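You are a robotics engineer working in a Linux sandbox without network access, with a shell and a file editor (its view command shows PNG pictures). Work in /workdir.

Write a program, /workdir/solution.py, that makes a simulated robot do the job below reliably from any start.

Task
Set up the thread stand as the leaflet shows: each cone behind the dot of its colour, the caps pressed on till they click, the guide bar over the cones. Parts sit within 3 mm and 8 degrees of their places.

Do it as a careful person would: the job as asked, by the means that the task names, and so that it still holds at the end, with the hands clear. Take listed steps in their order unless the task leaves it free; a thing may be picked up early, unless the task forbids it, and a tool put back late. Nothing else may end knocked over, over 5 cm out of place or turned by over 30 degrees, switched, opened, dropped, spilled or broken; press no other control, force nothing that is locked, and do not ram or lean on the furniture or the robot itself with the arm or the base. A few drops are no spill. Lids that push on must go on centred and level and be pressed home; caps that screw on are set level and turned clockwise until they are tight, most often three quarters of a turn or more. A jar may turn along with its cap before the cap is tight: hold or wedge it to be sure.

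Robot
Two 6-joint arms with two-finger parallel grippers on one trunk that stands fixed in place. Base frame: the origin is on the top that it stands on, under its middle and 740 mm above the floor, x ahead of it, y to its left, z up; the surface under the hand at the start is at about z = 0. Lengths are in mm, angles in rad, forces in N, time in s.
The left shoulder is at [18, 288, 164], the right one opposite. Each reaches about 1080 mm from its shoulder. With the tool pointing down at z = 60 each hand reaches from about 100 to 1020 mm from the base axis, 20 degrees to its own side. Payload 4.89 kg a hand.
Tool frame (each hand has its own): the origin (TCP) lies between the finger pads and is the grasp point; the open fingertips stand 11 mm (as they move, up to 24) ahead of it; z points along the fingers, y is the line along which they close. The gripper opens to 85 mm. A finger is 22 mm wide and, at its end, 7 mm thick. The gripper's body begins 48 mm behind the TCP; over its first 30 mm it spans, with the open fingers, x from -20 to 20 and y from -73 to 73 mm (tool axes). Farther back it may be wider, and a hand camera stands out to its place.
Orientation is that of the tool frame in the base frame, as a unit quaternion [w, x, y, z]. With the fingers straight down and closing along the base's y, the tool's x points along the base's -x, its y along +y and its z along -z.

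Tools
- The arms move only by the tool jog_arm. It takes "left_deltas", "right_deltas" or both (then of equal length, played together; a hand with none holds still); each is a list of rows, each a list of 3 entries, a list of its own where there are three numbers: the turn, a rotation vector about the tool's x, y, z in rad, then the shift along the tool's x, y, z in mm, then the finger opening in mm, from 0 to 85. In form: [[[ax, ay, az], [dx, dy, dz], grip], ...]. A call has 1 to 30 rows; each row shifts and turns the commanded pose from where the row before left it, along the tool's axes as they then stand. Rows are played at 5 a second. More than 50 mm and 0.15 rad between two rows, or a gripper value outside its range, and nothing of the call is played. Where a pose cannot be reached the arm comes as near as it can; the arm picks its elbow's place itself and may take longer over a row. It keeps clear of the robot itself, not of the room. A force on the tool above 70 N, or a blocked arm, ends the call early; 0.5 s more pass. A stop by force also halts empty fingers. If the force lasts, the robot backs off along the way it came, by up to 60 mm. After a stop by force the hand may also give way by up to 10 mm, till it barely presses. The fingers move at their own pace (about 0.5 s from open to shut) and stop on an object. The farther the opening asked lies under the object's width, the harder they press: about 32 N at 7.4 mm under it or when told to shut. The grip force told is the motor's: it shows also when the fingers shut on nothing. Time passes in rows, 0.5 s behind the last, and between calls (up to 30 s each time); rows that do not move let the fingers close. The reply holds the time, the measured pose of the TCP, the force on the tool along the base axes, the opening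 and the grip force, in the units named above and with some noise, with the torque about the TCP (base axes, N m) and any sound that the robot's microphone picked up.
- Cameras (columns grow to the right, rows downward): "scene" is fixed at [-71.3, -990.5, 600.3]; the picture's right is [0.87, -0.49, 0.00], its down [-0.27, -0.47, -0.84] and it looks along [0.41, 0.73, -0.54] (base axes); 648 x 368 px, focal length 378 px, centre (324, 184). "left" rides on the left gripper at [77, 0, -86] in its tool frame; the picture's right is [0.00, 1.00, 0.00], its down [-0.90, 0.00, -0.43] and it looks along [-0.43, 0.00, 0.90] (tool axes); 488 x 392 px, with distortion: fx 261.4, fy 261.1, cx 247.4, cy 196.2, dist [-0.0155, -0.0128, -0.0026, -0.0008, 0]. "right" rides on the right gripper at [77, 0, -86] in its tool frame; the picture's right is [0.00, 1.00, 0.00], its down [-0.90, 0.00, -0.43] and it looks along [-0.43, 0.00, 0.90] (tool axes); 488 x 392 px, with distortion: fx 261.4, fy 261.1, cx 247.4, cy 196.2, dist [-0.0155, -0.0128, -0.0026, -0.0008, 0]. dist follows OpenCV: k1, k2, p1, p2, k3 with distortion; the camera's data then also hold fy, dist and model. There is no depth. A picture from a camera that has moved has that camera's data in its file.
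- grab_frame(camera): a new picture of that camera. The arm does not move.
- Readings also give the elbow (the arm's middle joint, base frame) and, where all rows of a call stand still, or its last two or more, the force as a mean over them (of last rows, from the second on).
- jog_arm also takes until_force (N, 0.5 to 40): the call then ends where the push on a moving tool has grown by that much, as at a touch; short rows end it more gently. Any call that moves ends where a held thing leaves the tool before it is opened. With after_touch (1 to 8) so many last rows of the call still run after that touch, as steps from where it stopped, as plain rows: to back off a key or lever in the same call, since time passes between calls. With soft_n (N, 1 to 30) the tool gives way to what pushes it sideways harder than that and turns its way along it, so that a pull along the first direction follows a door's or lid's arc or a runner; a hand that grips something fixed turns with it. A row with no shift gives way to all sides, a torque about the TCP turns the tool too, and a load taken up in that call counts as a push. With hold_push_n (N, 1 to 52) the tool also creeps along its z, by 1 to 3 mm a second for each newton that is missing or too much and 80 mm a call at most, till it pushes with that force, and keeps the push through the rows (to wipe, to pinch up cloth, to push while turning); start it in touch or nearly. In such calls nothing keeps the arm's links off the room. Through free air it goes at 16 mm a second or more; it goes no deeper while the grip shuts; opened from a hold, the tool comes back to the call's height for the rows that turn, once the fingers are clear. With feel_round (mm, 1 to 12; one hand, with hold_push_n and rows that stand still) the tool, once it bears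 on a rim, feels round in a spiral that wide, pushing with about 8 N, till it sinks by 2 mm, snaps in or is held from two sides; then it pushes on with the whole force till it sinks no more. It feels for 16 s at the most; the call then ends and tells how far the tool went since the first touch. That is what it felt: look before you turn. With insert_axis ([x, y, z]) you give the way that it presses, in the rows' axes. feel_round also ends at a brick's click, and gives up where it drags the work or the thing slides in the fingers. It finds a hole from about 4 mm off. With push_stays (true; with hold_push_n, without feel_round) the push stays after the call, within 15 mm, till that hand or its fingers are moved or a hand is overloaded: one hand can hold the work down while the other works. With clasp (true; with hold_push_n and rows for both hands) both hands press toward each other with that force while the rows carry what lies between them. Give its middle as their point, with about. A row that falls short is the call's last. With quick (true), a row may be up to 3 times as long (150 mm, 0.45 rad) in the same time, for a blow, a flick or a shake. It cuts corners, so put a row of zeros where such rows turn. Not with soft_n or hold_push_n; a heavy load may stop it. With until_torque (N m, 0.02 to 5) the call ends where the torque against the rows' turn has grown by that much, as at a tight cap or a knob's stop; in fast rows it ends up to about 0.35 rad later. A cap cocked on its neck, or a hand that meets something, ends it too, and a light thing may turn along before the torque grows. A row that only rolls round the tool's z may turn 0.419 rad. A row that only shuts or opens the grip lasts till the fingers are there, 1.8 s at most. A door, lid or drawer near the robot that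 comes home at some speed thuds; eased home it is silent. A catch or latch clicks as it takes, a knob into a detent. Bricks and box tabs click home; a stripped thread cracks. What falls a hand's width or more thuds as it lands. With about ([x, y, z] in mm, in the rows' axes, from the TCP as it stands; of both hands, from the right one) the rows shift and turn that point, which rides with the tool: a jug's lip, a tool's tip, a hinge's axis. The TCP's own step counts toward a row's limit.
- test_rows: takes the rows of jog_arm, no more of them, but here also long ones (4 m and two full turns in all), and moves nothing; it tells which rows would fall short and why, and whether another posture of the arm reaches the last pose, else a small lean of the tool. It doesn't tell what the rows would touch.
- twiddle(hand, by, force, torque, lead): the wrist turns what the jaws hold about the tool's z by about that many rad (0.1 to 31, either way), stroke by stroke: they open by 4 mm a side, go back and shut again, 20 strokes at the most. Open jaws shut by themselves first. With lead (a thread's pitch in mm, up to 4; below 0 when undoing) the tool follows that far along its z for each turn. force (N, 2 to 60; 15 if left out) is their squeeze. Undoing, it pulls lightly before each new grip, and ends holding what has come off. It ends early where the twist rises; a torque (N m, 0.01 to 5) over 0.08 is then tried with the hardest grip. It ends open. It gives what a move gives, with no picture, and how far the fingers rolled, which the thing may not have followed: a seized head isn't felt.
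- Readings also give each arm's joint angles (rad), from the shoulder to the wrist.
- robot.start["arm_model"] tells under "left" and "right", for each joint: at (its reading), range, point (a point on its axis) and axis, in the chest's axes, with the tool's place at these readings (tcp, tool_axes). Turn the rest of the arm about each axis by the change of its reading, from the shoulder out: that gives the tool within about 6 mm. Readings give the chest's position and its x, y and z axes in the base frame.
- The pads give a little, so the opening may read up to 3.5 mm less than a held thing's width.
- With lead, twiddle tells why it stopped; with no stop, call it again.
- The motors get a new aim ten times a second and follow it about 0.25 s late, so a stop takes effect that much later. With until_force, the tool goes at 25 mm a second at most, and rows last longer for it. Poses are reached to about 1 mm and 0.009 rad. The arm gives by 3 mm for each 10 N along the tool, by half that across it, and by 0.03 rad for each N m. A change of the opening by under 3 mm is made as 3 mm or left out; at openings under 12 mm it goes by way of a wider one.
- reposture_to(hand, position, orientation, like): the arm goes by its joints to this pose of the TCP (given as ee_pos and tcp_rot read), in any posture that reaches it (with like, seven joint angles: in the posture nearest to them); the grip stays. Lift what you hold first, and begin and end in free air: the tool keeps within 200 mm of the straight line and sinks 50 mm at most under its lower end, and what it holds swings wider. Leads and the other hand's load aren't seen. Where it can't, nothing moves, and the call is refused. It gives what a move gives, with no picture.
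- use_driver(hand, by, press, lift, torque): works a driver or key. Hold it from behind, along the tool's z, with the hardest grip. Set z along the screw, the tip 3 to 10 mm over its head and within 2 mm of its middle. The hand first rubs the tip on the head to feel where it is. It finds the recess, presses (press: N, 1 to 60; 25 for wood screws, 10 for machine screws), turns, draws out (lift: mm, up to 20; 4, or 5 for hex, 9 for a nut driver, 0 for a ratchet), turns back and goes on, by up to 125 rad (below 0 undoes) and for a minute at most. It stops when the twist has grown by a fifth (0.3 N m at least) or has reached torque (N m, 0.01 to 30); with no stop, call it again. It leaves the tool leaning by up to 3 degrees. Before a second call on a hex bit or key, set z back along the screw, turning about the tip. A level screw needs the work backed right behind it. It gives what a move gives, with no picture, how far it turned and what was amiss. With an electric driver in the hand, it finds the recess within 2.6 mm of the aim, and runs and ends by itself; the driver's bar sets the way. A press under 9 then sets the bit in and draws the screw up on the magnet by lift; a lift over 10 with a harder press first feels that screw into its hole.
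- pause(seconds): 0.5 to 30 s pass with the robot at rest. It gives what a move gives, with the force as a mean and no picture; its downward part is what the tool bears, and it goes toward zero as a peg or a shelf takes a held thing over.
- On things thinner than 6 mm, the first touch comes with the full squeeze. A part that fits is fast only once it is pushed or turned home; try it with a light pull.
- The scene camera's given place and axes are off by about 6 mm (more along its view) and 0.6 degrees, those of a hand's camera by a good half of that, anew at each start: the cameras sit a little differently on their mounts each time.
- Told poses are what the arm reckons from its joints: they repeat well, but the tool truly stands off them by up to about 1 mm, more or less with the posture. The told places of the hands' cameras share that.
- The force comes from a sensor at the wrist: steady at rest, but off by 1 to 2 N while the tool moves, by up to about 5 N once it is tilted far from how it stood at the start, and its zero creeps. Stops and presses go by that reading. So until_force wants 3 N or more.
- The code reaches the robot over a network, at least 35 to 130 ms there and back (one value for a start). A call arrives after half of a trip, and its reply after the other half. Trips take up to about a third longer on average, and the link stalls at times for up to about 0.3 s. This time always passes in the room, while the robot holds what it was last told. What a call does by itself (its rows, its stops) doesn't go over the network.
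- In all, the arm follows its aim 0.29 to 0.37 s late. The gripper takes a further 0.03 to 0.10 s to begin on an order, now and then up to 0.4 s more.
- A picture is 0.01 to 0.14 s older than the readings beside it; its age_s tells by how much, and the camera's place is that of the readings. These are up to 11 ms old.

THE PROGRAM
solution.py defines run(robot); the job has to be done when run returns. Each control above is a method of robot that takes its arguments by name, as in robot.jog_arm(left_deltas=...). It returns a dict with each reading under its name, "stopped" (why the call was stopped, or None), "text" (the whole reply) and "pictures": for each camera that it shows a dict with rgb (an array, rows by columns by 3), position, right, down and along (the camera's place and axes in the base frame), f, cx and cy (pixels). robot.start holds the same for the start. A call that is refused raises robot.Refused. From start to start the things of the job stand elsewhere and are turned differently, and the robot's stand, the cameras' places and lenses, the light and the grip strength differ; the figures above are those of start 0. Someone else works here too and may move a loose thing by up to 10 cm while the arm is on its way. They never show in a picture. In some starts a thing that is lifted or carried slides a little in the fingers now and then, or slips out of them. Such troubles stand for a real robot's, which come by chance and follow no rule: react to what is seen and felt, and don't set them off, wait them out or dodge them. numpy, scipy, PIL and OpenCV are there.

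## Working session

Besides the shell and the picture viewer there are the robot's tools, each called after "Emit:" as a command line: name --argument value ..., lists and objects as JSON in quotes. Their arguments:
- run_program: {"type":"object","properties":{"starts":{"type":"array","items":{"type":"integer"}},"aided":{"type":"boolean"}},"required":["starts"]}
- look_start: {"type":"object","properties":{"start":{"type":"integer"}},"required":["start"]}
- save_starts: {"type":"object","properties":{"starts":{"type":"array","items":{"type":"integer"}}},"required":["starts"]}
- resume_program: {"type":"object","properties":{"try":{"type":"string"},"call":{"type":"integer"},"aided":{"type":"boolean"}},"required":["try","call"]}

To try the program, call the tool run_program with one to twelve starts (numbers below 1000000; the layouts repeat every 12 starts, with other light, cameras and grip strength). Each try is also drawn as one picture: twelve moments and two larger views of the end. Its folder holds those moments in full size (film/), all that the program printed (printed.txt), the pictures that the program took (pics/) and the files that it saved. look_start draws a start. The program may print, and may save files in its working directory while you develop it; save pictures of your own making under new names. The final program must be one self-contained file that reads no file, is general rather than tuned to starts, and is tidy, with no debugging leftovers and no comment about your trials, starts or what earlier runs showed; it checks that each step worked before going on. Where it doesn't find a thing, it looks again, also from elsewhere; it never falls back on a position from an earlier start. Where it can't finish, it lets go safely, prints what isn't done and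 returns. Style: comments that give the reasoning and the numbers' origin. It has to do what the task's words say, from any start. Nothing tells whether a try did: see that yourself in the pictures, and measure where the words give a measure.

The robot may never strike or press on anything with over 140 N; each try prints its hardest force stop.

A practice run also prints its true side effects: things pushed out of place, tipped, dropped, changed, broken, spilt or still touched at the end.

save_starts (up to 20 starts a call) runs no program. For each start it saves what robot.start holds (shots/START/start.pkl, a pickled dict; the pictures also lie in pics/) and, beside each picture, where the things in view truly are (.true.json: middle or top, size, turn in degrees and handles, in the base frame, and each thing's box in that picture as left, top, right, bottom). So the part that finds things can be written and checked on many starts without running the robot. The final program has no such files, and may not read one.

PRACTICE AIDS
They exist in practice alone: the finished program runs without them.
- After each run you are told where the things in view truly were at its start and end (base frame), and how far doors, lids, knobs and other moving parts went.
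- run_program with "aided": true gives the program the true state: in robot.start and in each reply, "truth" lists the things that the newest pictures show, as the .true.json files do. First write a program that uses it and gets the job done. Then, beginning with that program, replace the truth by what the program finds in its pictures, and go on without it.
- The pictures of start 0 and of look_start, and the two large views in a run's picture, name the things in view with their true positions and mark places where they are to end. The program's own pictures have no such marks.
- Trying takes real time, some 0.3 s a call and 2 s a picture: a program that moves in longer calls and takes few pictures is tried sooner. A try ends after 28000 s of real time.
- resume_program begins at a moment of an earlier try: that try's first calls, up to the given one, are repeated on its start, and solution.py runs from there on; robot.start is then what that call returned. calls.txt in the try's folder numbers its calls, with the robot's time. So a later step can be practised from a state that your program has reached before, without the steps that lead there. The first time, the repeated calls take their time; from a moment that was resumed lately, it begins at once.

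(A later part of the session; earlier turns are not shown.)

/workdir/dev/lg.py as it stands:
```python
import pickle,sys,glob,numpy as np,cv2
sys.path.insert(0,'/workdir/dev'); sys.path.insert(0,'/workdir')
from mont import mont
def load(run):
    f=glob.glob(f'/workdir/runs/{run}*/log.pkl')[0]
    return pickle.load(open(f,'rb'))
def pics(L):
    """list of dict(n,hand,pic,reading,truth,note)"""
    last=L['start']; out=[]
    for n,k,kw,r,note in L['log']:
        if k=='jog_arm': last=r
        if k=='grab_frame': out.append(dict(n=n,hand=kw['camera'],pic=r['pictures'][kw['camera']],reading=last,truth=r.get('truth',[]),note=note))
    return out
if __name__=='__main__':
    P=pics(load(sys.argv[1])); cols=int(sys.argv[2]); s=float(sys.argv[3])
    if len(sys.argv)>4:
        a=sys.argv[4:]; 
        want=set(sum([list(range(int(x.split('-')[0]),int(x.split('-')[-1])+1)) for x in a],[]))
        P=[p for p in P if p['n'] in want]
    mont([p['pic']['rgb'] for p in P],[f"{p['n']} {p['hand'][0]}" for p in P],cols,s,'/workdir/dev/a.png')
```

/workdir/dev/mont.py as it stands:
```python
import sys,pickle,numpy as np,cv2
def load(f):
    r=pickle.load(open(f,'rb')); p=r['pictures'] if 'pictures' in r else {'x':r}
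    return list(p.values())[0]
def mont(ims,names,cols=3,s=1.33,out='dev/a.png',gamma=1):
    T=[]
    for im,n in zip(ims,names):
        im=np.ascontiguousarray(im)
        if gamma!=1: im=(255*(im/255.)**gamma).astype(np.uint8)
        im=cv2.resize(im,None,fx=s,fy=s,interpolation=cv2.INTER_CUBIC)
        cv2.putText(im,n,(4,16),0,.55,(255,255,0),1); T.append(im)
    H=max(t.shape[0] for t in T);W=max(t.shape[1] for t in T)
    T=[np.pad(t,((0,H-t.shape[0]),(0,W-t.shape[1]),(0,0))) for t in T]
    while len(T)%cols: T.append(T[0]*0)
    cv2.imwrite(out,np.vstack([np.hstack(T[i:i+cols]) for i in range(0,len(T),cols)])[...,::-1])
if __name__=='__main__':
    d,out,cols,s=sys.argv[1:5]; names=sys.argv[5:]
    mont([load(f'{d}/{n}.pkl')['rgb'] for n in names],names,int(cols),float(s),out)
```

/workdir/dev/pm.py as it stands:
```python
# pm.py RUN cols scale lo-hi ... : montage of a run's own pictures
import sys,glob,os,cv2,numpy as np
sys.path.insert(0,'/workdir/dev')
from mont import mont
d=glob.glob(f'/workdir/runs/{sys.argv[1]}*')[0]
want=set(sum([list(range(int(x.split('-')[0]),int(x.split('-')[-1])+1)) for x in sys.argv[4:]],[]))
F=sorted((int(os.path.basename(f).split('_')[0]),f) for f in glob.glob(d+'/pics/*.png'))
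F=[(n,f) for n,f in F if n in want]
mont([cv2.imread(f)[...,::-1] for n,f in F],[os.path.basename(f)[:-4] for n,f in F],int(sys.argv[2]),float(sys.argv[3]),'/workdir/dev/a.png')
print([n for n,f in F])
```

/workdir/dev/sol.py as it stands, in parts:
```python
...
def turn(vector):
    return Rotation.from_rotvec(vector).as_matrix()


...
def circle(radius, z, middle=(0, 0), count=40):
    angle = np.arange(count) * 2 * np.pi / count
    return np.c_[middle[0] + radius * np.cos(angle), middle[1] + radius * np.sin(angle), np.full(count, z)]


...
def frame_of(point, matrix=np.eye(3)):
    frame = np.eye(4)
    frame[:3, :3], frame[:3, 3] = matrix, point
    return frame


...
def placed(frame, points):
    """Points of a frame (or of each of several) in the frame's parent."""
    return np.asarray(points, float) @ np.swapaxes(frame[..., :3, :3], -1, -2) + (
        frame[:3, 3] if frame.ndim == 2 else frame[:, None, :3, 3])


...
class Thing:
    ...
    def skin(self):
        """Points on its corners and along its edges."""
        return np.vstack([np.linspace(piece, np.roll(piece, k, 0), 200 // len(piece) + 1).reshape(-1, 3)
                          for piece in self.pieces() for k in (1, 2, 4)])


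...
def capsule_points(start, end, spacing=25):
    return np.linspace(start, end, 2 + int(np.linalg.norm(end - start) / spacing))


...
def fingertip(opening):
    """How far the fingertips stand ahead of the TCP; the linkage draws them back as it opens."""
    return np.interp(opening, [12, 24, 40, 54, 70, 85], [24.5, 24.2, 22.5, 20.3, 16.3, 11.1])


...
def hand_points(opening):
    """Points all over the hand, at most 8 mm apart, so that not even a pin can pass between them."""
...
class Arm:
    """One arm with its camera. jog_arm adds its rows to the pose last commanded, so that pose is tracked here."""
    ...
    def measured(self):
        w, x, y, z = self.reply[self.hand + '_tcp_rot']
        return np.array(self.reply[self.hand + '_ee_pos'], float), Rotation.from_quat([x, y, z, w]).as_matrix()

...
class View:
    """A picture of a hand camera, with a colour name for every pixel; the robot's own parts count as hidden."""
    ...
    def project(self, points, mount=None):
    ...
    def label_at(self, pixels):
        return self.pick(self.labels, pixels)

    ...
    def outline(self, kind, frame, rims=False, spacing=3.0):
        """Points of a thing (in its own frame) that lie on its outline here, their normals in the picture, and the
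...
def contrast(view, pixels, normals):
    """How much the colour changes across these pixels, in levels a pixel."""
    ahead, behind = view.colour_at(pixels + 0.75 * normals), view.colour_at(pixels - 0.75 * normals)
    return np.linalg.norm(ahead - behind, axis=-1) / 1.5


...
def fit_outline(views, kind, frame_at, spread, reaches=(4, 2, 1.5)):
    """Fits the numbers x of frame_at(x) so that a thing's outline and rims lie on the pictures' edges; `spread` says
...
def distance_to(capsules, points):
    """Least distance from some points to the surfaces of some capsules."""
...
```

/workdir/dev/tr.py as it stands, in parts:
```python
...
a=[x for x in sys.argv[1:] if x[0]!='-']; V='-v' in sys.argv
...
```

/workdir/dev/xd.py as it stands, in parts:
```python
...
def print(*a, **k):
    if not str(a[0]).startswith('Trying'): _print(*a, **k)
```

```bash
cd /workdir; python3 dev/tr.py 042_start75 | cut -c1-260; python3 - <<'EOF'
import sys; sys.path.insert(0,'/workdir/dev')
from lg import *
L=load('042_start75')
for n,k,kw,r,notes in L['log']:
    if k=='grab_frame' and kw['camera']=='scene':
        print(n,[ {kk:t[kk] for kk in t if kk!='boxes'} for t in r['truth'] if 'square' in str(t.get('name'))])
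EOF
```

```text
6   # locate block [527.8 -399.2 0.0 lean 0.0 0.0] 0.94
6   # hole mast 0.09
6   # trouble mast the mast is not in its block
43   # hole mast 0.20
43   # strays mast [[320.361, -449.729]]
54   # fallen mast [322.3 -341.1 5.3 lean -1.0 -57.3] 1.57 0.78 [320.361, -449.729]
63   # trouble mast the mast had fallen and is stood up first
65 t863 r 30 g 0.0 [ 305.7 -535.1  157.5] w 11.9 gf 30.6 F [-1.2 -1.  -0.4]  the right upper arm leant on something, up to 6 N
66   # set_down mast [305.212, -534.988, 157.574, 0.786, -0.772] -0.77
67 t868 r 11 g 0.0 [ 305.7 -535.4  117.7] w 11.9 gf 31.2 F [-0.7 -0.8  1.2] stopped in row 9 (right hand): the force on the tool changed by as muc
68   # before mast [320.4 -520.4 0.1 lean 0.1 -0.0] [305.7, -535.4, 117.7, 0.787, -0.771]
70 t870 r 3 g 26.0 [ 305.7 -535.4  117.6] w 25.9 gf 0.0 F [-0.7 -0.7  0.4]  heard: thud
111   # hole mast 0.19
123   # trouble mast the fingers shut to 0.0 mm on the mast
160   # hole mast 0.21
160   # strays mast [[395.709, -439.582], [320.351, -520.39]]
174   # fallen mast [463.0 -365.5 5.7 lean -39.2 -41.8] 1.57 0.59 [395.709, -439.582]
187   # fallen mast [453.5 -375.2 6.0 lean -39.3 -41.7] 1.57 0.51 [320.351, -520.39]
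195 t1027 r 5 g 0.0 [ 385.9 -446.6   68. ] w 0.0 gf 24.7 F [-0.1 -0.7  0. ] stopped in row 5 (right hand): the held thing left the tool; the comma
198   # trouble mast the mast slipped out of the fingers
200   # before mast [462.8 -364.6 45.4 lean -39.2 -41.8] [385.9, -446.6, 68.0, 0.818, -0.597]
242   # hole mast 0.19
242   # strays mast [[394.817, -437.932], [462.812, -364.606]]
256   # fallen mast [461.7 -364.3 5.6 lean -39.4 -41.6] 1.57 0.59 [394.817, -437.932]
265   # fallen mast [470.0 -354.9 6.3 lean -39.4 -41.6] 1.57 0.53 [462.812, -364.606]
304   # trouble mast the mast had fallen and is stood up first
307   # set_down mast [306.629, -306.579, 161.195, -0.786, -0.571] -0.57
308 t1142 r 11 g 0.0 [ 306.1 -306.6  121.6] w 11.9 gf 31.1 F [-0.7  0.7  0.8] stopped in row 8 (right hand): the force on the tool changed by as muc
309   # before mast [319.2 -319.9 0.3 lean 0.1 -0.1] [306.1, -306.6, 121.6, -0.788, -0.569]
351   # hole mast 0.23
365   # load mast [437.8 22.5 86.6 lean 0.1 -0.1] [-0.421, 0.477, -0.031, 0.003] 0.77
370   # load mast [437.9 23.2 44.6 lean -0.1 0.0] [0.042, 0.093, 0.134, -0.004] 0.58
371 t1217 r 11 g 0.0 [438.   22.7 202.5] w 11.9 gf 30.0 F [-0.5 -0.2  1.7] stopped in row 8 (right hand): the force on the tool changed by as muc
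372   # seat mast -0.25 0
372   # before mast [438.2 23.6 18.1 lean -0.1 -0.1] [438.0, 22.7, 202.5, 0.03, -0.006]
380   # hole mast 0.86
68 [{'name': 'square mast', 'centre': [320.0, -521.0, 105.0], 'size': [12.0, 12.0, 210.0], 'yaw': -44.0, 'tilt': 172, 'foot_top_z': [0.0, 210.0]}]
71 [{'name': 'square mast', 'centre': [390.0, -443.0, 6.0], 'size': [12.0, 12.0, 210.0], 'yaw': -43.0, 'tilt': 90, 'foot_top_z': [0.0, 12.0]}]
200 [{'name': 'square mast', 'centre': [389.0, -441.0, 6.0], 'size': [12.0, 12.0, 210.0], 'yaw': -43.0, 'tilt': 90, 'foot_top_z': [0.0, 12.0]}]
203 [{'name': 'square mast', 'centre': [389.0, -441.0, 6.0], 'size': [12.0, 12.0, 210.0], 'yaw': -43.0, 'tilt': 90, 'foot_top_z': [0.0, 12.0]}]
309 [{'name': 'square mast', 'centre': [319.0, -320.0, 105.0], 'size': [12.0, 12.0, 210.0], 'yaw': 45.0, 'tilt': 0, 'foot_top_z': [0.0, 210.0]}]
312 [{'name': 'square mast', 'centre': [318.0, -321.0, 105.0], 'size': [12.0, 12.0, 210.0], 'yaw': 45.0, 'tilt': 0, 'foot_top_z': [0.0, 210.0]}]
372 [{'name': 'square mast', 'centre': [437.0, 22.0, 123.0], 'size': [12.0, 12.0, 210.0], 'yaw': 1.0, 'tilt': 0, 'foot_top_z': [18.0, 228.0]}]
375 [{'name': 'square mast', 'centre': [437.0, 22.0, 123.0], 'size': [12.0, 12.0, 210.0], 'yaw': 2.0, 'tilt': 0, 'foot_top_z': [18.0, 228.0]}]
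```

```bash
cd /workdir; python3 dev/tr.py 042_start75 55 72 -v | cut -c1-200; python3 - <<'EOF'
import sys; sys.path.insert(0,'/workdir/dev')
from lg import *
import sol as S
np.set_printoptions(linewidth=200,suppress=True,precision=2)
L=load('042_start75')
log={n:(k,kw,r,notes) for n,k,kw,r,notes in L['log']}
print(log[65][2]['text'])
ims=[];names=[]
for n in (68,69,71,72,309,310,312,313):
    k,kw,r,_=log[n]; ims.append(r['pictures'][kw['camera']]['rgb']); names.append(str(n))
mont(ims,names,4,0.75,'dev/a.png')
EOF
```

```text
55 t846 r 14 g 26 [ 320.  -458.4   96.8] w 26.3 gf 0.1 F [-0.6 -1.1  1. ] 
56 pic
57 t847 r 1 g 26 [ 320.2 -458.3   82. ] w 26.3 gf 0.1 F [-0.5 -1.   1.3] 
58 t850 r 12 g 26 [ 320.  -458.7   26.4] w 26.3 gf 0.2 F [-1.  -1.5  1.3] 
59 pic
60 t852 r 3 g 0.0 [ 320.  -458.7   26.4] w 11.9 gf 31.2 F [-0.8 -1.6  1.6] 
61 t853 r 3 g 0.0 [ 320.  -458.8   26.4] w 11.9 gf 30.8 F [-0.8 -1.5  1.6] 
62 t855 r 5 g 0.0 [ 319.9 -458.2   66.4] w 11.9 gf 30.5 F [-0.9 -1.2  0. ] 
63   # trouble mast the mast had fallen and is stood up first
63 t856 r 3 g 0.0 [ 320.  -458.3   66.4] w 11.9 gf 31.0 F [-0.9 -1.2 -0.1] 
65 t863 r 30 g 0.0 [ 305.7 -535.1  157.5] w 11.9 gf 30.6 F [-1.2 -1.  -0.4]  the right upper arm leant on something, up to 6 N
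66   # set_down mast [305.212, -534.988, 157.574, 0.786, -0.772] -0.77
66 t866 r 11 g 0.0 [ 305.9 -535.3  126. ] w 11.9 gf 30.6 F [-0.8 -0.5 -0.4] 
67 t868 r 11 g 0.0 [ 305.7 -535.4  117.7] w 11.9 gf 31.2 F [-0.7 -0.8  1.2] stopped in row 9 (right hand): the force on the tool changed by as muc
68   # before mast [320.4 -520.4 0.1 lean 0.1 -0.0] [305.7, -535.4, 117.7, 0.787, -0.771]
68 pic
69 pic
70 t870 r 3 g 26.0 [ 305.7 -535.4  117.6] w 25.9 gf 0.0 F [-0.7 -0.7  0.4]  heard: thud
71 pic
72 pic
t: 863.0
left_ee_pos: [419.7, 519.7, 430.6]
left_tcp_rot: [0.002, 0.002, 1.0, 0.0]
left_contact_force: [1.1, -0.9, -0.3]
left_moment: [0.13, 0.16, 0.01]
left_width: 85.3
left_gripper_force: 0.0
left_joint angles: [-0.639, -0.312, 0.0, 1.614, 1.306, 1.569, -0.642]
left_elbow: [-41.0, 337.0, 569.0]
right_ee_pos: [305.7, -535.1, 157.5]
right_tcp_rot: [0.347, -0.355, 0.856, 0.145]
right_contact_force: [-1.2, -1.0, -0.4]
right_moment: [0.05, -0.09, -0.05]
right_width: 11.9
right_gripper_force: 30.6
right_joint angles: [-1.6, -0.534, 0.0, 2.471, 1.321, 1.075, -2.548]
right_elbow: [73.0, -204.0, 529.9]
right joints allow a turn about the tool's z of: [5.585, -0.349]
the right upper arm leant on something, up to 6 N
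chest position: [-0.1, -0.1, 163.8]
chest axes: [[1.0, 0.0, 0.0], [0.0, 1.0, 0.0], [0.0, 0.0, 1.0]]
```

View /workdir/dev/a.png

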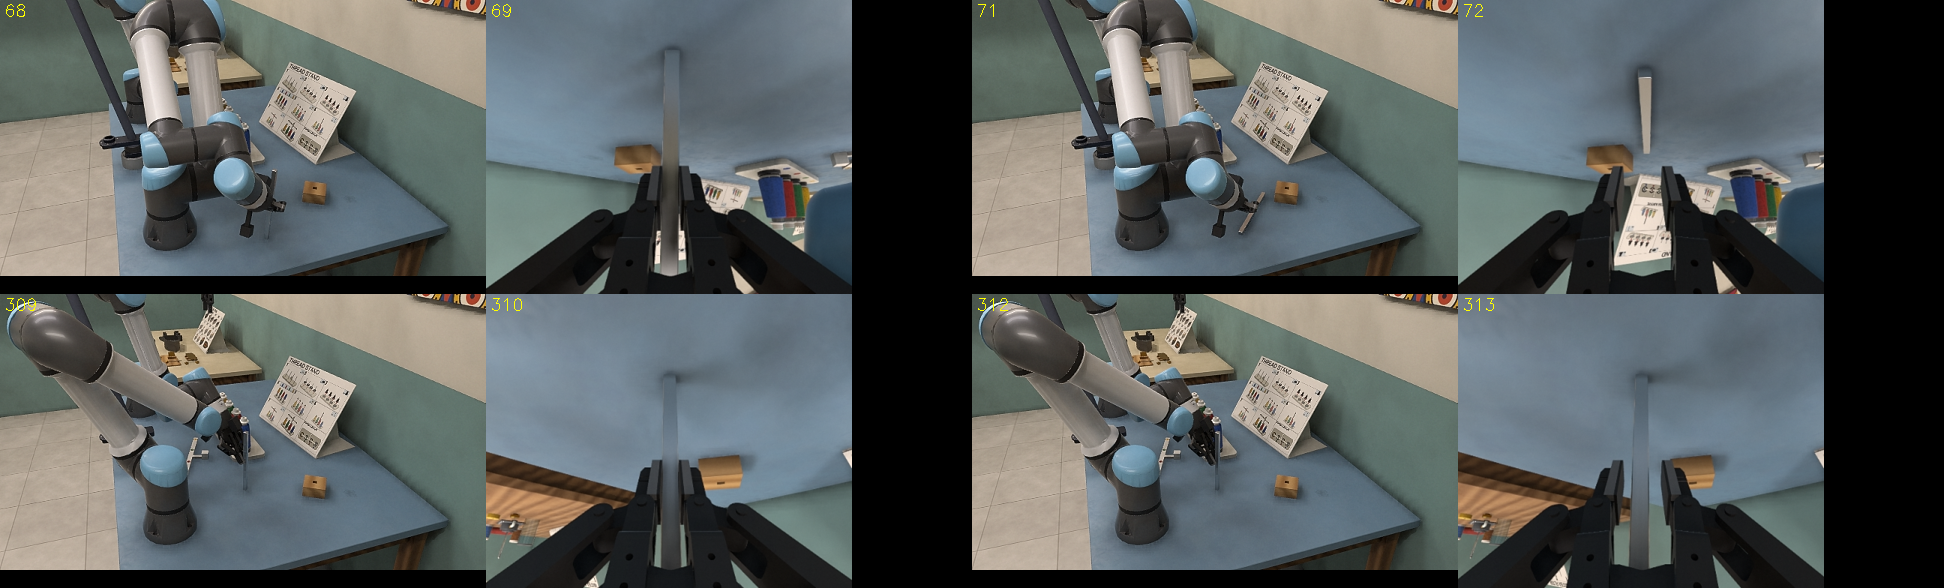

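```bash
cd /workdir; cat > /tmp/c.py <<'EOF'
import sys; sys.path.insert(0,'/workdir/dev')
from lg import *
import sol as S
np.set_printoptions(linewidth=200,suppress=True,precision=2)
L=load('042_start75')
log={n:(k,kw,r,notes) for n,k,kw,r,notes in L['log']}
class R: pass
r=R(); r.start=log[63][2]
arm=S.Arm(r,'right')
b=[t for t in log[68][3] if t[0]=='before'][0]
r2=R(); r2.start=log[67][2]; a2=S.Arm(r2,'right')
load_=S.Thing('mast',np.linalg.inv(S.frame_of(*a2.measured()))@b[2])
p,A=arm.measured()
for rot,sh,g in log[65][1]['right_deltas']:
    p=p+A@np.array(sh); A=A@S.turn(rot); arm.point,arm.axes=p,A; q=arm.q
    links=arm.links(q); pts=S.placed(S.frame_of(p,A),load_.skin()); hp=S.placed(S.frame_of(p,A),S.hand_points(26))
    print(q, 'mast->', [round(S.distance_to([l],pts)) for l in links], 'hand->',[round(S.distance_to([l],hp)) for l in links[:5]], 'wrist', [round(min(S.distance_to(links[:3],S.capsule_points(s,e))-rr for s,e,rr in [l])) for l in links[5:]])
EOF
python3 /tmp/c.py
```

```text
[ 319.86 -458.25  105.22   -1.59    0.8 ] mast-> [179, 74, 97, 461, 259, 211, 159, 60] hand-> [124, 74, 85, 346, 169] wrist [163, 163, 129]
[ 319.71 -458.21  144.04   -1.59    0.8 ] mast-> [178, 57, 82, 427, 259, 211, 159, 60] hand-> [129, 70, 81, 331, 169] wrist [182, 182, 136]
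[ 319.57 -458.16  182.86   -1.59    0.8 ] mast-> [178, 52, 77, 394, 259, 211, 159, 60] hand-> [140, 68, 84, 316, 169] wrist [201, 201, 150]
[ 319.43 -458.11  221.68   -1.59    0.8 ] mast-> [180, 56, 80, 362, 259, 211, 159, 60] hand-> [153, 76, 91, 300, 168] wrist [221, 221, 168]
[ 319.29 -458.06  260.5    -1.59    0.8 ] mast-> [187, 71, 87, 331, 259, 211, 159, 60] hand-> [168, 94, 104, 285, 166] wrist [240, 240, 187]
[ 295.61 -473.71  260.43   -1.48    0.73] mast-> [157, 36, 50, 327, 254, 212, 159, 60] hand-> [155, 87, 95, 281, 156] wrist [242, 242, 187]
[ 274.93 -491.64  260.38   -1.37    0.65] mast-> [122, 11, 22, 331, 249, 213, 159, 60] hand-> [139, 90, 95, 283, 142] wrist [243, 243, 191]
[ 257.63 -511.25  260.34   -1.26    0.58] mast-> [90, 6, 12, 343, 246, 214, 159, 60] hand-> [129, 98, 104, 289, 129] wrist [243, 243, 196]
[ 243.95 -531.91  260.31   -1.16    0.51] mast-> [66, 14, 21, 359, 244, 214, 159, 60] hand-> [127, 108, 115, 298, 117] wrist [243, 243, 203]
[ 234.04 -552.93  260.3    -1.05    0.44] mast-> [56, 28, 40, 377, 243, 213, 159, 60] hand-> [132, 118, 125, 307, 106] wrist [241, 241, 211]
[ 227.91 -573.64  260.31   -0.94    0.37] mast-> [57, 45, 65, 399, 243, 212, 159, 60] hand-> [144, 130, 138, 318, 98] wrist [239, 239, 218]
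[ 225.45 -593.33  260.32   -0.83    0.3 ] mast-> [70, 67, 90, 422, 245, 211, 159, 60] hand-> [159, 144, 152, 329, 92] wrist [237, 237, 225]
[ 226.44 -611.37  260.35   -0.73    0.22] mast-> [88, 90, 115, 446, 247, 208, 159, 60] hand-> [172, 158, 166, 343, 88] wrist [234, 234, 231]
[ 230.53 -627.17  260.38   -0.62    0.15] mast-> [110, 114, 137, 469, 251, 206, 159, 60] hand-> [184, 170, 178, 357, 89] wrist [230, 230, 236]
[ 237.28 -640.18  260.42   -0.51    0.08] mast-> [133, 136, 156, 491, 256, 203, 159, 60] hand-> [194, 180, 187, 372, 93] wrist [227, 227, 240]
[ 246.15 -649.98  260.47   -0.4     0.01] mast-> [155, 156, 171, 505, 261, 199, 159, 60] hand-> [198, 185, 192, 387, 100] wrist [224, 224, 242]
[ 256.56 -656.25  260.51   -0.29   -0.06] mast-> [175, 172, 183, 508, 266, 196, 159, 60] hand-> [202, 187, 195, 399, 106] wrist [220, 220, 242]
[ 267.84 -658.74  260.56   -0.19   -0.13] mast-> [193, 183, 191, 503, 271, 192, 159, 60] hand-> [207, 187, 195, 400, 115] wrist [218, 218, 241]
[ 279.32 -657.38  260.6    -0.08   -0.2 ] mast-> [208, 188, 195, 493, 275, 188, 159, 60] hand-> [210, 183, 192, 399, 126] wrist [215, 215, 237]
[ 290.32 -652.18  260.63    0.03   -0.28] mast-> [219, 188, 195, 481, 277, 183, 159, 60] hand-> [213, 178, 187, 398, 138] wrist [213, 213, 231]
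[ 300.15 -643.3   260.66    0.14   -0.35] mast-> [226, 181, 191, 466, 278, 179, 159, 60] hand-> [214, 170, 180, 392, 151] wrist [211, 211, 224]
[ 308.2  -631.    260.67    0.25   -0.42] mast-> [230, 171, 183, 448, 278, 174, 158, 60] hand-> [208, 159, 170, 382, 164] wrist [210, 210, 215]
[ 313.87 -615.66  260.67    0.35   -0.49] mast-> [230, 157, 172, 428, 276, 169, 157, 60] hand-> [200, 147, 159, 371, 176] wrist [210, 210, 204]
[ 316.68 -597.76  260.66    0.46   -0.56] mast-> [227, 140, 156, 404, 273, 163, 155, 60] hand-> [190, 132, 145, 359, 185] wrist [210, 210, 192]
[ 316.22 -577.86  260.63    0.57   -0.63] mast-> [219, 119, 138, 377, 268, 159, 153, 60] hand-> [178, 115, 129, 346, 187] wrist [211, 211, 179]
[ 312.18 -556.59  260.59    0.68   -0.7 ] mast-> [208, 95, 116, 349, 260, 154, 150, 60] hand-> [165, 97, 111, 332, 186] wrist [212, 212, 164]
[ 304.38 -534.6   260.54    0.79   -0.77] mast-> [194, 70, 92, 320, 249, 151, 148, 60] hand-> [150, 75, 91, 317, 180] wrist [212, 212, 149]
[ 304.51 -534.64  226.18    0.79   -0.77] mast-> [194, 70, 92, 334, 251, 151, 148, 60] hand-> [132, 58, 73, 334, 183] wrist [191, 191, 125]
[ 304.63 -534.68  191.82    0.79   -0.77] mast-> [194, 70, 92, 349, 253, 151, 148, 60] hand-> [118, 44, 60, 352, 184] wrist [168, 168, 104]
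[ 304.76 -534.72  157.46    0.79   -0.77] mast-> [194, 70, 93, 366, 254, 151, 148, 60] hand-> [110, 32, 48, 366, 185] wrist [145, 145, 87]
```

```bash
cd /workdir; python3 dev/pm.py 040_start75 5 0.56 815-839 866-875 892-930 1028-1081
```

```text
[815, 827, 830, 833, 836, 839, 866, 869, 872, 875, 892, 895, 899, 902, 905, 918, 921, 924, 927, 930, 1028, 1031, 1034, 1037, 1052, 1056, 1069, 1072, 1075, 1078, 1081]
```

View /workdir/dev/a.png

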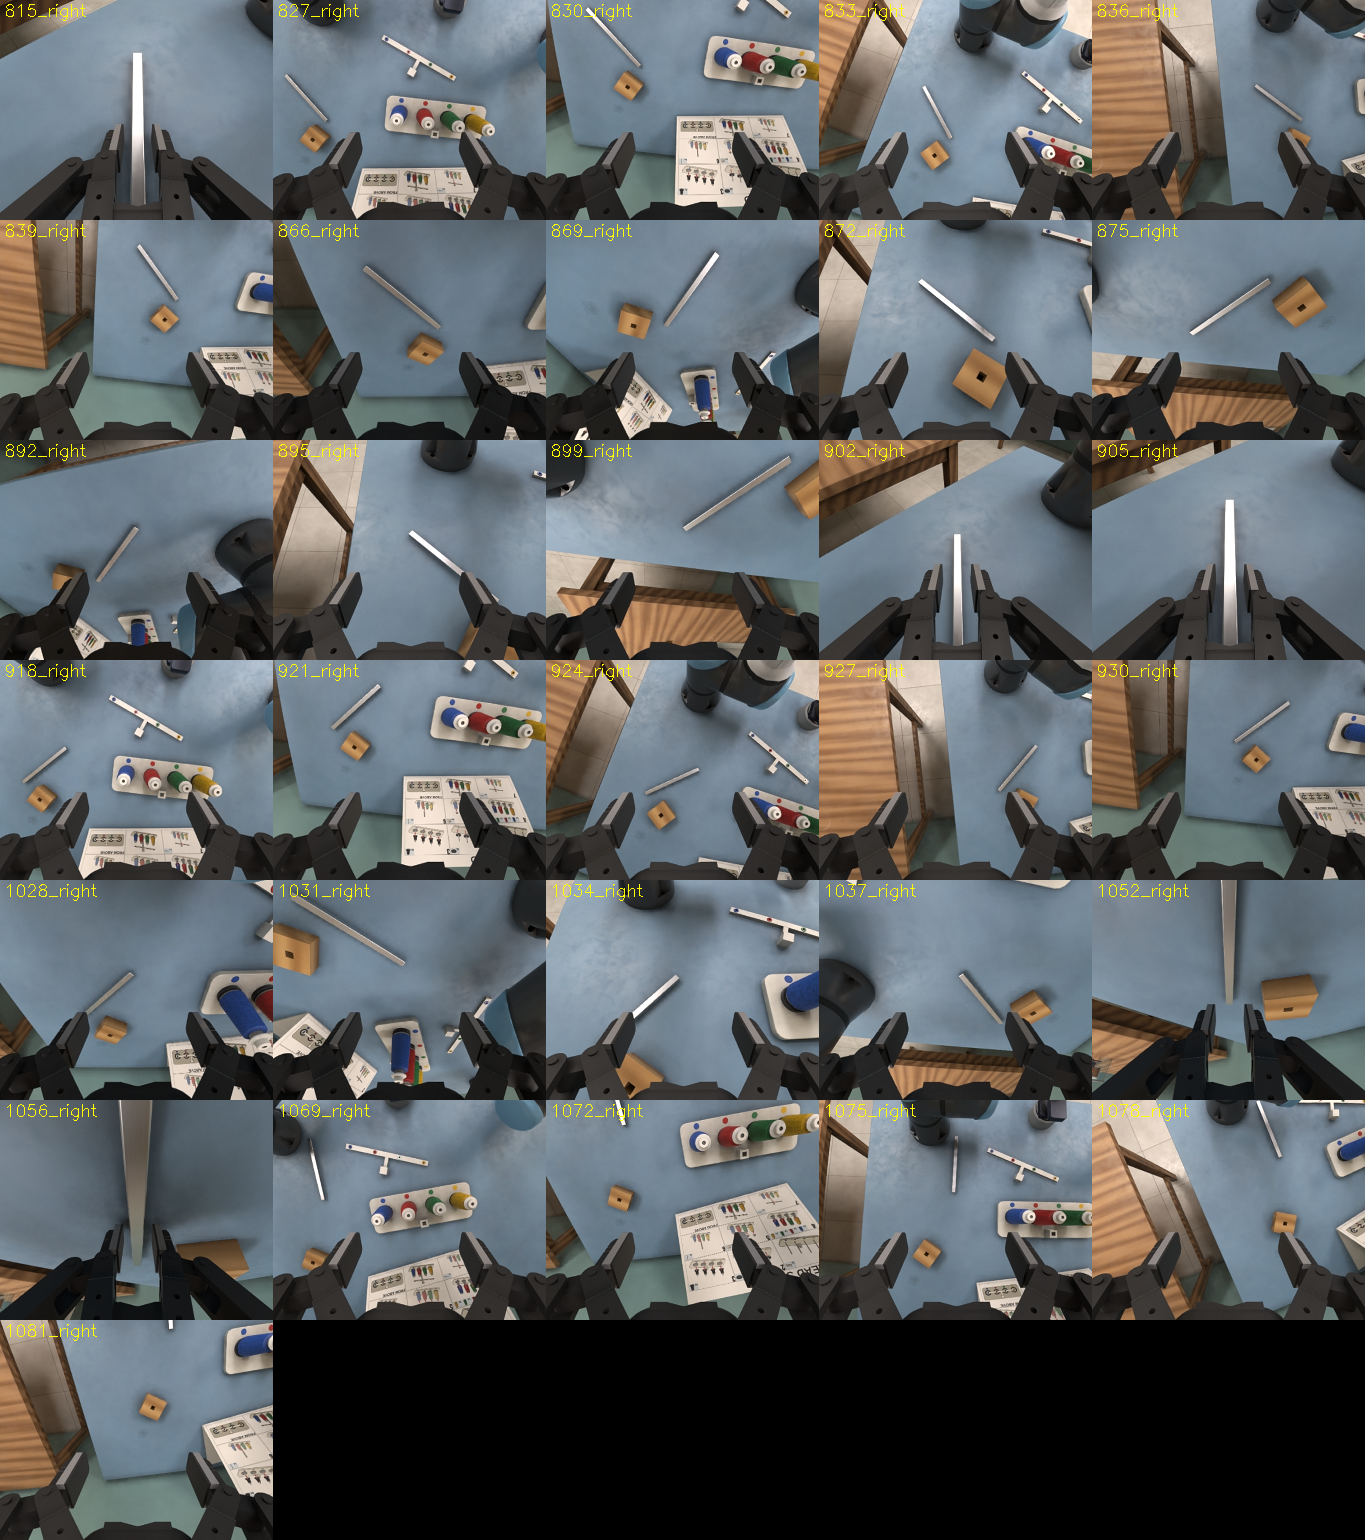

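```bash
cd /workdir; cat > /tmp/c2.py <<'EOF'
import sys; sys.path.insert(0,'/workdir/dev')
from lg import *
import sol as S
np.set_printoptions(linewidth=200,suppress=True,precision=2)
L=load('042_start75')
log={n:(k,kw,r,notes) for n,k,kw,r,notes in L['log']}
ns={}; exec(open('/workdir/dev/xr75.py').read().split('def _ready')[0],ns); st=ns['_S']
class R: pass
ims=[]
for n in (68,309):
    b=[t for t in log[n][3] if t[0]=='before'][0]
    r=R(); r.start=log[n-1][2]; arm=S.Arm(r,'right'); m,t,l=st['arms'][1]; arm.mount,arm.table_tint,arm.table_light=np.array(m),np.array(t,np.float32),l
    view=S.View(arm,log[n+1][2]['pictures']['right'],[])
    held=np.linalg.inv(view.tool)@b[2]
    pivot=np.array([0,0,S.fingertip(12)-5]); skin=S.Thing('mast',np.eye(4)).skin()
    def frame_at(x):
        f=view.tool@S.frame_of(pivot+[0,x[1],0],S.turn((0,x[0],0)))@S.frame_of(-pivot)@held
        return f@S.frame_of(-S.placed(f,skin)[:,2].min()/f[2,2]*S.UP)
    im=cv2.resize(view.rgb.astype(np.uint8),None,fx=3,fy=3,interpolation=cv2.INTER_CUBIC)
    for a in np.arange(-0.3,0.31,0.03):
        x,share=S.fit_outline([view],'mast',lambda x:frame_at(x+[a,0]),(0.02,1),reaches=(3,2,1.5))
        f=frame_at(x+[a,0])
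        p,nn,_=view.outline('mast',f,spacing=1); px=view.project(S.placed(f,p)); ok=view.label_at(px)!=S.HIDDEN
        c=S.contrast(view,px[None],nn[None])[0]; end=np.abs(nn[:,1])>0.7
        print(n,f'{a:.2f} -> {a+x[0]:.3f} y {x[1]:.2f} share {share:.2f} side {c[ok&~end].mean():.1f} end {c[ok&end].mean():.1f} n {(ok&end).sum()}')
        if abs(a)<0.001 or abs(abs(a)-0.15)<0.001:
            for q in px[ok&end]: cv2.circle(im,tuple(((q+.5)*3).astype(int).tolist()),1,(255,0,0),-1)
    ims.append(im[100:800,550:950])
mont(ims,['68','309'],2,1,'dev/a.png')
EOF
python3 /tmp/c2.py
```

```text
68 -0.30 -> -0.295 y 0.71 share 0.48 side 8.0 end 0.3 n 3
68 -0.27 -> -0.265 y 0.79 share 0.62 side 8.1 end 1.3 n 3
68 -0.24 -> -0.236 y 0.84 share 0.63 side 8.2 end 0.6 n 3
68 -0.21 -> -0.207 y 0.90 share 0.61 side 7.9 end 0.5 n 3
68 -0.18 -> -0.178 y 0.91 share 0.62 side 8.6 end 0.5 n 3
68 -0.15 -> -0.149 y 0.90 share 0.59 side 9.3 end 0.7 n 3
68 -0.12 -> -0.120 y 0.95 share 0.62 side 9.7 end 0.7 n 3
68 -0.09 -> -0.091 y 1.02 share 0.60 side 9.7 end 0.4 n 3
68 -0.06 -> -0.060 y 1.15 share 0.57 side 9.1 end 0.8 n 3
68 -0.03 -> -0.029 y 1.23 share 0.56 side 8.7 end 0.5 n 3
68 -0.00 -> 0.001 y 1.28 share 0.51 side 8.7 end 0.7 n 3
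68 0.03 -> 0.031 y 1.39 share 0.60 side 8.7 end 1.2 n 4
68 0.06 -> 0.064 y 1.50 share 0.69 side 8.8 end 1.3 n 4
68 0.09 -> 0.095 y 1.54 share 0.68 side 9.0 end 3.4 n 4
68 0.12 -> 0.129 y 1.54 share 0.67 side 8.7 end 10.0 n 4
68 0.15 -> 0.133 y 1.54 share 0.66 side 8.7 end 9.8 n 4
68 0.18 -> 0.174 y 1.51 share 0.58 side 8.0 end 8.0 n 4
68 0.21 -> 0.205 y 1.46 share 0.51 side 7.4 end 3.7 n 4
68 0.24 -> 0.235 y 1.39 share 0.54 side 7.0 end 1.2 n 4
68 0.27 -> 0.269 y 1.11 share 0.35 side 7.3 end 0.4 n 4
68 0.30 -> 0.299 y 1.01 share 0.35 side 7.0 end 0.6 n 4
309 -0.30 -> -0.290 y 0.33 share 0.44 side 5.1 end 0.8 n 3
309 -0.27 -> -0.260 y 0.40 share 0.48 side 5.8 end 0.4 n 3
309 -0.24 -> -0.230 y 0.51 share 0.53 side 6.7 end 0.5 n 3
309 -0.21 -> -0.199 y 0.89 share 0.75 side 7.9 end 0.2 n 2
309 -0.18 -> -0.170 y 0.92 share 0.81 side 8.5 end 0.3 n 2
309 -0.15 -> -0.141 y 0.86 share 0.89 side 8.7 end 0.4 n 2
309 -0.12 -> -0.114 y 0.83 share 0.89 side 8.8 end 0.4 n 2
309 -0.09 -> -0.086 y 0.80 share 0.87 side 9.2 end 1.1 n 3
309 -0.06 -> -0.049 y 0.77 share 0.90 side 9.3 end 6.1 n 3
309 -0.03 -> -0.040 y 0.77 share 0.91 side 9.8 end 6.2 n 3
309 -0.00 -> -0.001 y 0.75 share 0.83 side 9.5 end 5.9 n 3
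309 0.03 -> 0.033 y 0.73 share 0.75 side 8.6 end 7.9 n 3
309 0.06 -> 0.041 y 0.73 share 0.65 side 8.4 end 7.4 n 3
309 0.09 -> 0.084 y 0.75 share 0.64 side 8.3 end 2.5 n 3
309 0.12 -> 0.114 y 0.72 share 0.61 side 7.8 end 0.3 n 3
309 0.15 -> 0.144 y 0.69 share 0.55 side 7.2 end 0.8 n 3
309 0.18 -> 0.175 y 0.57 share 0.38 side 6.3 end 0.6 n 3
309 0.21 -> 0.206 y 0.50 share 0.30 side 6.1 end 0.7 n 4
309 0.24 -> 0.236 y 0.50 share 0.26 side 6.2 end 0.2 n 4
309 0.27 -> 0.267 y 0.45 share 0.23 side 5.5 end 0.4 n 4
309 0.30 -> 0.298 y 0.27 share 0.26 side 4.9 end 0.5 n 4
```

View /workdir/dev/a.png

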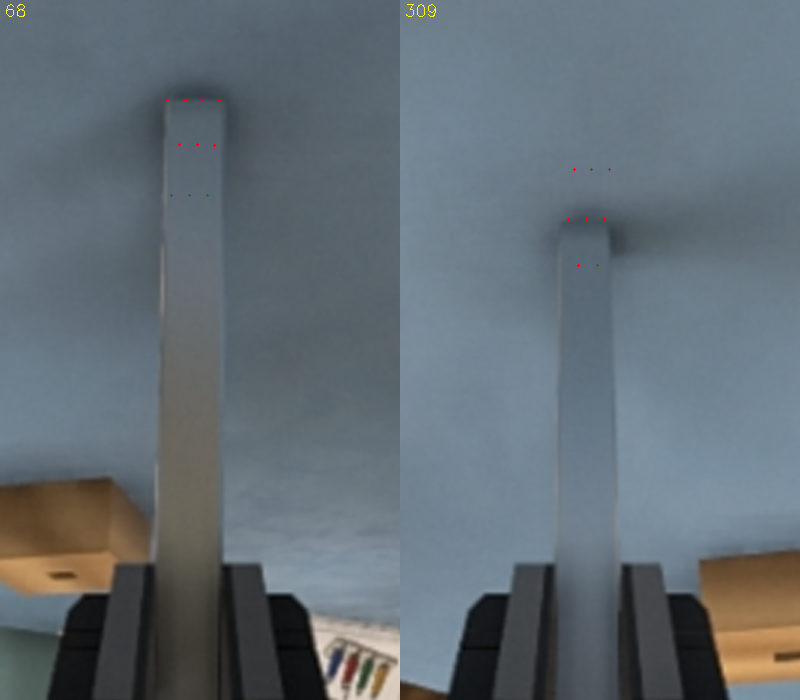

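```bash
cd /workdir; paste /tmp/g.txt /tmp/p.txt | grep -E "\s(905|918|1056|1069)_" ; a=$(paste /tmp/g.txt /tmp/p.txt | grep -E "\s905_" | cut -f1); b=$(paste /tmp/g.txt /tmp/p.txt | grep -E "\s1056_" | cut -f1); sed -n "$a,$((a+13))p;$b,$((b+13))p" runs/040_start75/calls.txt
cat > solution.py <<'EOF'
import pickle
def run(robot):
    print(robot.start['text'][robot.start['text'].index('right_ee'):][:700])
    out=[robot.start]
    def look():
        r=robot.grab_frame(camera='scene'); out.append(r); out.append(robot.grab_frame(camera='right'))
        print([{k:t[k] for k in ('centre','yaw','tilt','foot_top_z')} for t in r['truth']+out[-1]['truth'] if 'square' in t['name']])
    look()
    out.append(robot.jog_arm(right_deltas=[[[0,0,0],[0,0,0],26]]*3)); print([l for l in out[-1]['text'].split('\n') if 'heard' in l])
    look()
    robot.pause(seconds=1)
    look()
    pickle.dump(out,open('out.pkl','wb'))
EOF
```

```text
848	905_right
861	918_right
996	1056_right
1009	1069_right
848 1123.4 s grab_frame
849 1125.0 s jog_arm
850 1126.3 s jog_arm
851 1128.0 s jog_arm
852 1129.3 s jog_arm
853 1129.5 s test_rows
854 1134.7 s jog_arm
855 1137.6 s jog_arm
856 1139.6 s jog_arm
857 1141.1 s jog_arm
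858 1141.2 s test_rows
859 1145.5 s jog_arm
860 1147.2 s jog_arm
861 1147.3 s grab_frame
996 1301.4 s grab_frame
997 1303.0 s jog_arm
998 1304.3 s jog_arm
999 1305.8 s jog_arm
1000 1307.1 s jog_arm
1001 1307.3 s test_rows
1002 1311.4 s jog_arm
1003 1314.3 s jog_arm
1004 1316.5 s jog_arm
1005 1318.0 s jog_arm
1006 1318.1 s test_rows
1007 1322.2 s jog_arm
1008 1323.9 s jog_arm
1009 1324.0 s grab_frame
```

Emit:
resume_program --try "040_start75" --call 856 --aided true

```text
start 75: the program ran to its end; ended at 1143 s after 8 calls; force stops 0; side effects: ts mast is still touched; picture: runs/043_start75/film.png
truly, at the start (base frame, mm): thread stand base middle [390.0, 21.0, 74.0], turned -88.0 degrees; felt pad middle [194.0, 419.0, 5.0], turned -10.0 degrees; cone holder middle [408.0, -201.0, 24.0], turned 84.0 degrees; yellow thread cone middle [413.0, -355.0, 53.0], turned -119.0 degrees; felt pad middle [335.0, 412.0, 5.0], turned 12.0 degrees; cone holder middle [449.0, -558.0, 24.0], turned 130.0 degrees; green thread cone middle [429.0, 252.0, 53.0], turned -160.0 degrees; felt pad middle [511.0, 80.0, 5.0], turned 2.0 degrees; cone holder middle [278.0, -373.0, 24.0], turned -165.0 degrees; red thread cone middle [510.0, -222.0, 53.0], turned -74.0 degrees; felt pad middle [159.0, 237.0, 5.0], turned 75.0 degrees; cone holder middle [390.0, -480.0, 24.0], turned 33.0 degrees; blue thread cone middle [545.0, 322.0, 53.0], turned -123.0 degrees; square mast middle [526.0, -400.0, 111.0], turned -122.0 degrees; thread guide bar middle [218.0, -77.0, 13.0], turned -111.0 degrees; spool cap middle [265.0, 264.0, 8.0], turned -71.0 degrees
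truly, at the end (base frame, mm): thread stand base middle [390.0, 21.0, 74.0], turned -88.0 degrees; felt pad middle [379.0, 148.0, 22.0], turned -13.0 degrees; yellow thread cone middle [379.0, 148.0, 83.0], turned -118.0 degrees; felt pad middle [380.0, 62.0, 22.0], turned 2.0 degrees; green thread cone middle [382.0, 64.0, 83.0], turned -158.0 degrees; red thread cone middle [384.0, -23.0, 83.0], turned -72.0 degrees; blue thread cone middle [385.0, -108.0, 83.0], turned -121.0 degrees; square mast middle [315.0, -324.0, 105.0], turned -135.0 degrees; thread guide bar middle [218.0, -77.0, 13.0], turned -111.0 degrees; spool cap middle [379.0, 148.0, 145.0], turned -67.0 degrees; spool cap middle [386.0, -107.0, 145.0], turned -90.0 degrees; spool cap middle [381.0, 63.0, 145.0], turned -94.0 degrees; spool cap middle [383.0, -22.0, 145.0], turned -109.0 degrees; mast holder middle [526.0, -400.0, 18.0], turned -122.0 degrees
right_ee_pos: [306.8, -306.7, 122.7]
right_tcp_rot: [0.261, 0.367, 0.886, -0.109]
right_contact_force: [-1.0, 0.5, 0.7]
right_moment: [-0.1, -0.09, 0.02]
right_width: 11.9
right_gripper_force: 30.5
right_joint angles: [0.384, -0.442, 0.0, 2.693, 2.498, 2.094, 1.103]
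right_elbow: [-111.0, -481.0, 548.0]
right joints allow a turn about the tool's z of: [1.92, -4.014]
chest position: [-0.1, -0.1, 163.8]
chest axes: [[1.0, 0.0, 0.0], [0.0, 1.0, 0.0], [0.0, 0.0, 1.0]]
stopped in row 7 (right hand): the force on the tool changed by as much as was asked; the commanded pose now lies on the row's line, as far along as the tool got
[{'centre': [320.0, -320.0, 105.0], 'yaw': -135.0, 'tilt': 180, 'foot_top_z': [0.0, 210.0]}, {'centre': [320.0, -320.0, 105.0], 'yaw': -135.0, 'tilt': 180, 'foot_top_z': [0.0, 210.0]}]
[]
[{'centre': [315.0, -324.0, 105.0], 'yaw': -135.0, 'tilt': 177, 'foot_top_z': [0.0, 210.0]}, {'centre': [315.0, -324.0, 105.0], 'yaw': -135.0, 'tilt': 177, 'foot_top_z': [0.0, 210.0]}]
[{'centre': [315.0, -324.0, 105.0], 'yaw': -135.0, 'tilt': 177, 'foot_top_z': [0.0, 210.0]}, {'centre': [315.0, -324.0, 105.0], 'yaw': -135.0, 'tilt': 177, 'foot_top_z': [0.0, 210.0]}]
```

Emit:
resume_program --try "040_start75" --call 1004 --aided true

```text
start 75: the program ran to its end; ended at 1320 s after 8 calls; force stops 0; side effects: none; picture: runs/044_start75/film.png
truly, at the start (base frame, mm): thread stand base middle [390.0, 21.0, 74.0], turned -88.0 degrees; felt pad middle [194.0, 419.0, 5.0], turned -10.0 degrees; cone holder middle [408.0, -201.0, 24.0], turned 84.0 degrees; yellow thread cone middle [413.0, -355.0, 53.0], turned -119.0 degrees; felt pad middle [335.0, 412.0, 5.0], turned 12.0 degrees; cone holder middle [449.0, -558.0, 24.0], turned 130.0 degrees; green thread cone middle [429.0, 252.0, 53.0], turned -160.0 degrees; felt pad middle [511.0, 80.0, 5.0], turned 2.0 degrees; cone holder middle [278.0, -373.0, 24.0], turned -165.0 degrees; red thread cone middle [510.0, -222.0, 53.0], turned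 -74.0 degrees; felt pad middle [159.0, 237.0, 5.0], turned 75.0 degrees; cone holder middle [390.0, -480.0, 24.0], turned 33.0 degrees; blue thread cone middle [545.0, 322.0, 53.0], turned -123.0 degrees; square mast middle [526.0, -400.0, 111.0], turned -122.0 degrees; thread guide bar middle [218.0, -77.0, 13.0], turned -111.0 degrees; spool cap middle [265.0, 264.0, 8.0], turned -71.0 degrees
truly, at the end (base frame, mm): thread stand base middle [390.0, 21.0, 74.0], turned -88.0 degrees; felt pad middle [379.0, 148.0, 22.0], turned -13.0 degrees; yellow thread cone middle [379.0, 148.0, 83.0], turned -118.0 degrees; felt pad middle [380.0, 62.0, 22.0], turned 2.0 degrees; cone holder middle [378.0, 148.0, 50.0], turned 161.0 degrees; green thread cone middle [382.0, 64.0, 83.0], turned -158.0 degrees; felt pad middle [385.0, -107.0, 22.0], turned 13.0 degrees; red thread cone middle [384.0, -23.0, 83.0], turned -72.0 degrees; felt pad middle [383.0, -22.0, 22.0], turned 85.0 degrees; blue thread cone middle [385.0, -108.0, 83.0], turned -121.0 degrees; square mast middle [229.0, -231.0, 11.0], turned -135.0 degrees; thread guide bar middle [218.0, -77.0, 13.0], turned -111.0 degrees; spool cap middle [379.0, 148.0, 145.0], turned -67.0 degrees; spool cap middle [386.0, -107.0, 145.0], turned -90.0 degrees; spool cap middle [381.0, 63.0, 145.0], turned -94.0 degrees; spool cap middle [383.0, -22.0, 145.0], turned -109.0 degrees
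right_ee_pos: [343.9, -319.8, 103.3]
right_tcp_rot: [-0.51, 0.003, 0.86, -0.001]
right_contact_force: [-1.2, -0.2, 1.7]
right_moment: [0.0, -0.32, -0.07]
right_width: 0.0
right_gripper_force: 23.5
right_joint angles: [-0.068, 0.344, 0.0, 1.941, 1.216, 1.63, -0.026]
right_elbow: [204.0, -423.0, 564.0]
right joints allow a turn about the tool's z of: [2.967, -2.967]
chest position: [-0.1, -0.1, 163.8]
chest axes: [[1.0, 0.0, 0.0], [0.0, 1.0, 0.0], [0.0, 0.0, 1.0]]
[{'centre': [229.0, -231.0, 11.0], 'yaw': -135.0, 'tilt': 93, 'foot_top_z': [0.0, 22.0]}, {'centre': [229.0, -231.0, 11.0], 'yaw': -135.0, 'tilt': 93, 'foot_top_z': [0.0, 22.0]}]
[]
[{'centre': [229.0, -231.0, 11.0], 'yaw': -135.0, 'tilt': 93, 'foot_top_z': [0.0, 22.0]}, {'centre': [229.0, -231.0, 11.0], 'yaw': -135.0, 'tilt': 93, 'foot_top_z': [0.0, 22.0]}]
[{'centre': [229.0, -231.0, 11.0], 'yaw': -135.0, 'tilt': 93, 'foot_top_z': [0.0, 22.0]}, {'centre': [229.0, -231.0, 11.0], 'yaw': -135.0, 'tilt': 93, 'foot_top_z': [0.0, 22.0]}]
```

Emit:
resume_program --try "040_start75" --call 1002 --aided true

```text
start 75: the program ran to its end; ended at 1315 s after 8 calls; force stops 0; side effects: none; picture: runs/045_start75/film.png
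truly, at the start (base frame, mm): thread stand base middle [390.0, 21.0, 74.0], turned -88.0 degrees; felt pad middle [194.0, 419.0, 5.0], turned -10.0 degrees; cone holder middle [408.0, -201.0, 24.0], turned 84.0 degrees; yellow thread cone middle [413.0, -355.0, 53.0], turned -119.0 degrees; felt pad middle [335.0, 412.0, 5.0], turned 12.0 degrees; cone holder middle [449.0, -558.0, 24.0], turned 130.0 degrees; green thread cone middle [429.0, 252.0, 53.0], turned -160.0 degrees; felt pad middle [511.0, 80.0, 5.0], turned 2.0 degrees; cone holder middle [278.0, -373.0, 24.0], turned -165.0 degrees; red thread cone middle [510.0, -222.0, 53.0], turned -74.0 degrees; felt pad middle [159.0, 237.0, 5.0], turned 75.0 degrees; cone holder middle [390.0, -480.0, 24.0], turned 33.0 degrees; blue thread cone middle [545.0, 322.0, 53.0], turned -123.0 degrees; square mast middle [526.0, -400.0, 111.0], turned -122.0 degrees; thread guide bar middle [218.0, -77.0, 13.0], turned -111.0 degrees; spool cap middle [265.0, 264.0, 8.0], turned -71.0 degrees
truly, at the end (base frame, mm): thread stand base middle [390.0, 21.0, 74.0], turned -88.0 degrees; felt pad middle [379.0, 148.0, 22.0], turned -13.0 degrees; cone holder middle [385.0, -107.0, 50.0], turned 77.0 degrees; yellow thread cone middle [379.0, 148.0, 83.0], turned -118.0 degrees; felt pad middle [380.0, 62.0, 22.0], turned 2.0 degrees; cone holder middle [378.0, 148.0, 50.0], turned 161.0 degrees; green thread cone middle [382.0, 64.0, 83.0], turned -158.0 degrees; felt pad middle [385.0, -107.0, 22.0], turned 13.0 degrees; red thread cone middle [384.0, -23.0, 83.0], turned -72.0 degrees; felt pad middle [383.0, -22.0, 22.0], turned 85.0 degrees; blue thread cone middle [385.0, -108.0, 83.0], turned -121.0 degrees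; square mast middle [229.0, -231.0, 11.0], turned -135.0 degrees; thread guide bar middle [218.0, -77.0, 13.0], turned -111.0 degrees; spool cap middle [379.0, 148.0, 145.0], turned -67.0 degrees; spool cap middle [386.0, -107.0, 145.0], turned -90.0 degrees; spool cap middle [381.0, 63.0, 145.0], turned -94.0 degrees
right_ee_pos: [344.2, -319.9, 151.9]
right_tcp_rot: [-0.51, 0.003, 0.86, -0.001]
right_contact_force: [-1.4, -0.2, 2.1]
right_moment: [-0.03, -0.38, -0.07]
right_width: 0.0
right_gripper_force: 23.5
right_joint angles: [-0.07, 0.272, 0.0, 1.888, 1.091, 1.63, -0.028]
right_elbow: [174.0, -421.0, 573.0]
right joints allow a turn about the tool's z of: [2.967, -2.967]
chest position: [-0.1, -0.1, 163.8]
chest axes: [[1.0, 0.0001, 0.0], [-0.0001, 1.0, 0.0], [0.0, 0.0, 1.0]]
[{'centre': [229.0, -231.0, 11.0], 'yaw': -135.0, 'tilt': 93, 'foot_top_z': [0.0, 22.0]}, {'centre': [229.0, -231.0, 11.0], 'yaw': -135.0, 'tilt': 93, 'foot_top_z': [0.0, 22.0]}]
[]
[{'centre': [229.0, -231.0, 11.0], 'yaw': -135.0, 'tilt': 93, 'foot_top_z': [0.0, 22.0]}, {'centre': [229.0, -231.0, 11.0], 'yaw': -135.0, 'tilt': 93, 'foot_top_z': [0.0, 22.0]}]
[{'centre': [229.0, -231.0, 11.0], 'yaw': -135.0, 'tilt': 93, 'foot_top_z': [0.0, 22.0]}, {'centre': [229.0, -231.0, 11.0], 'yaw': -135.0, 'tilt': 93, 'foot_top_z': [0.0, 22.0]}]
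```

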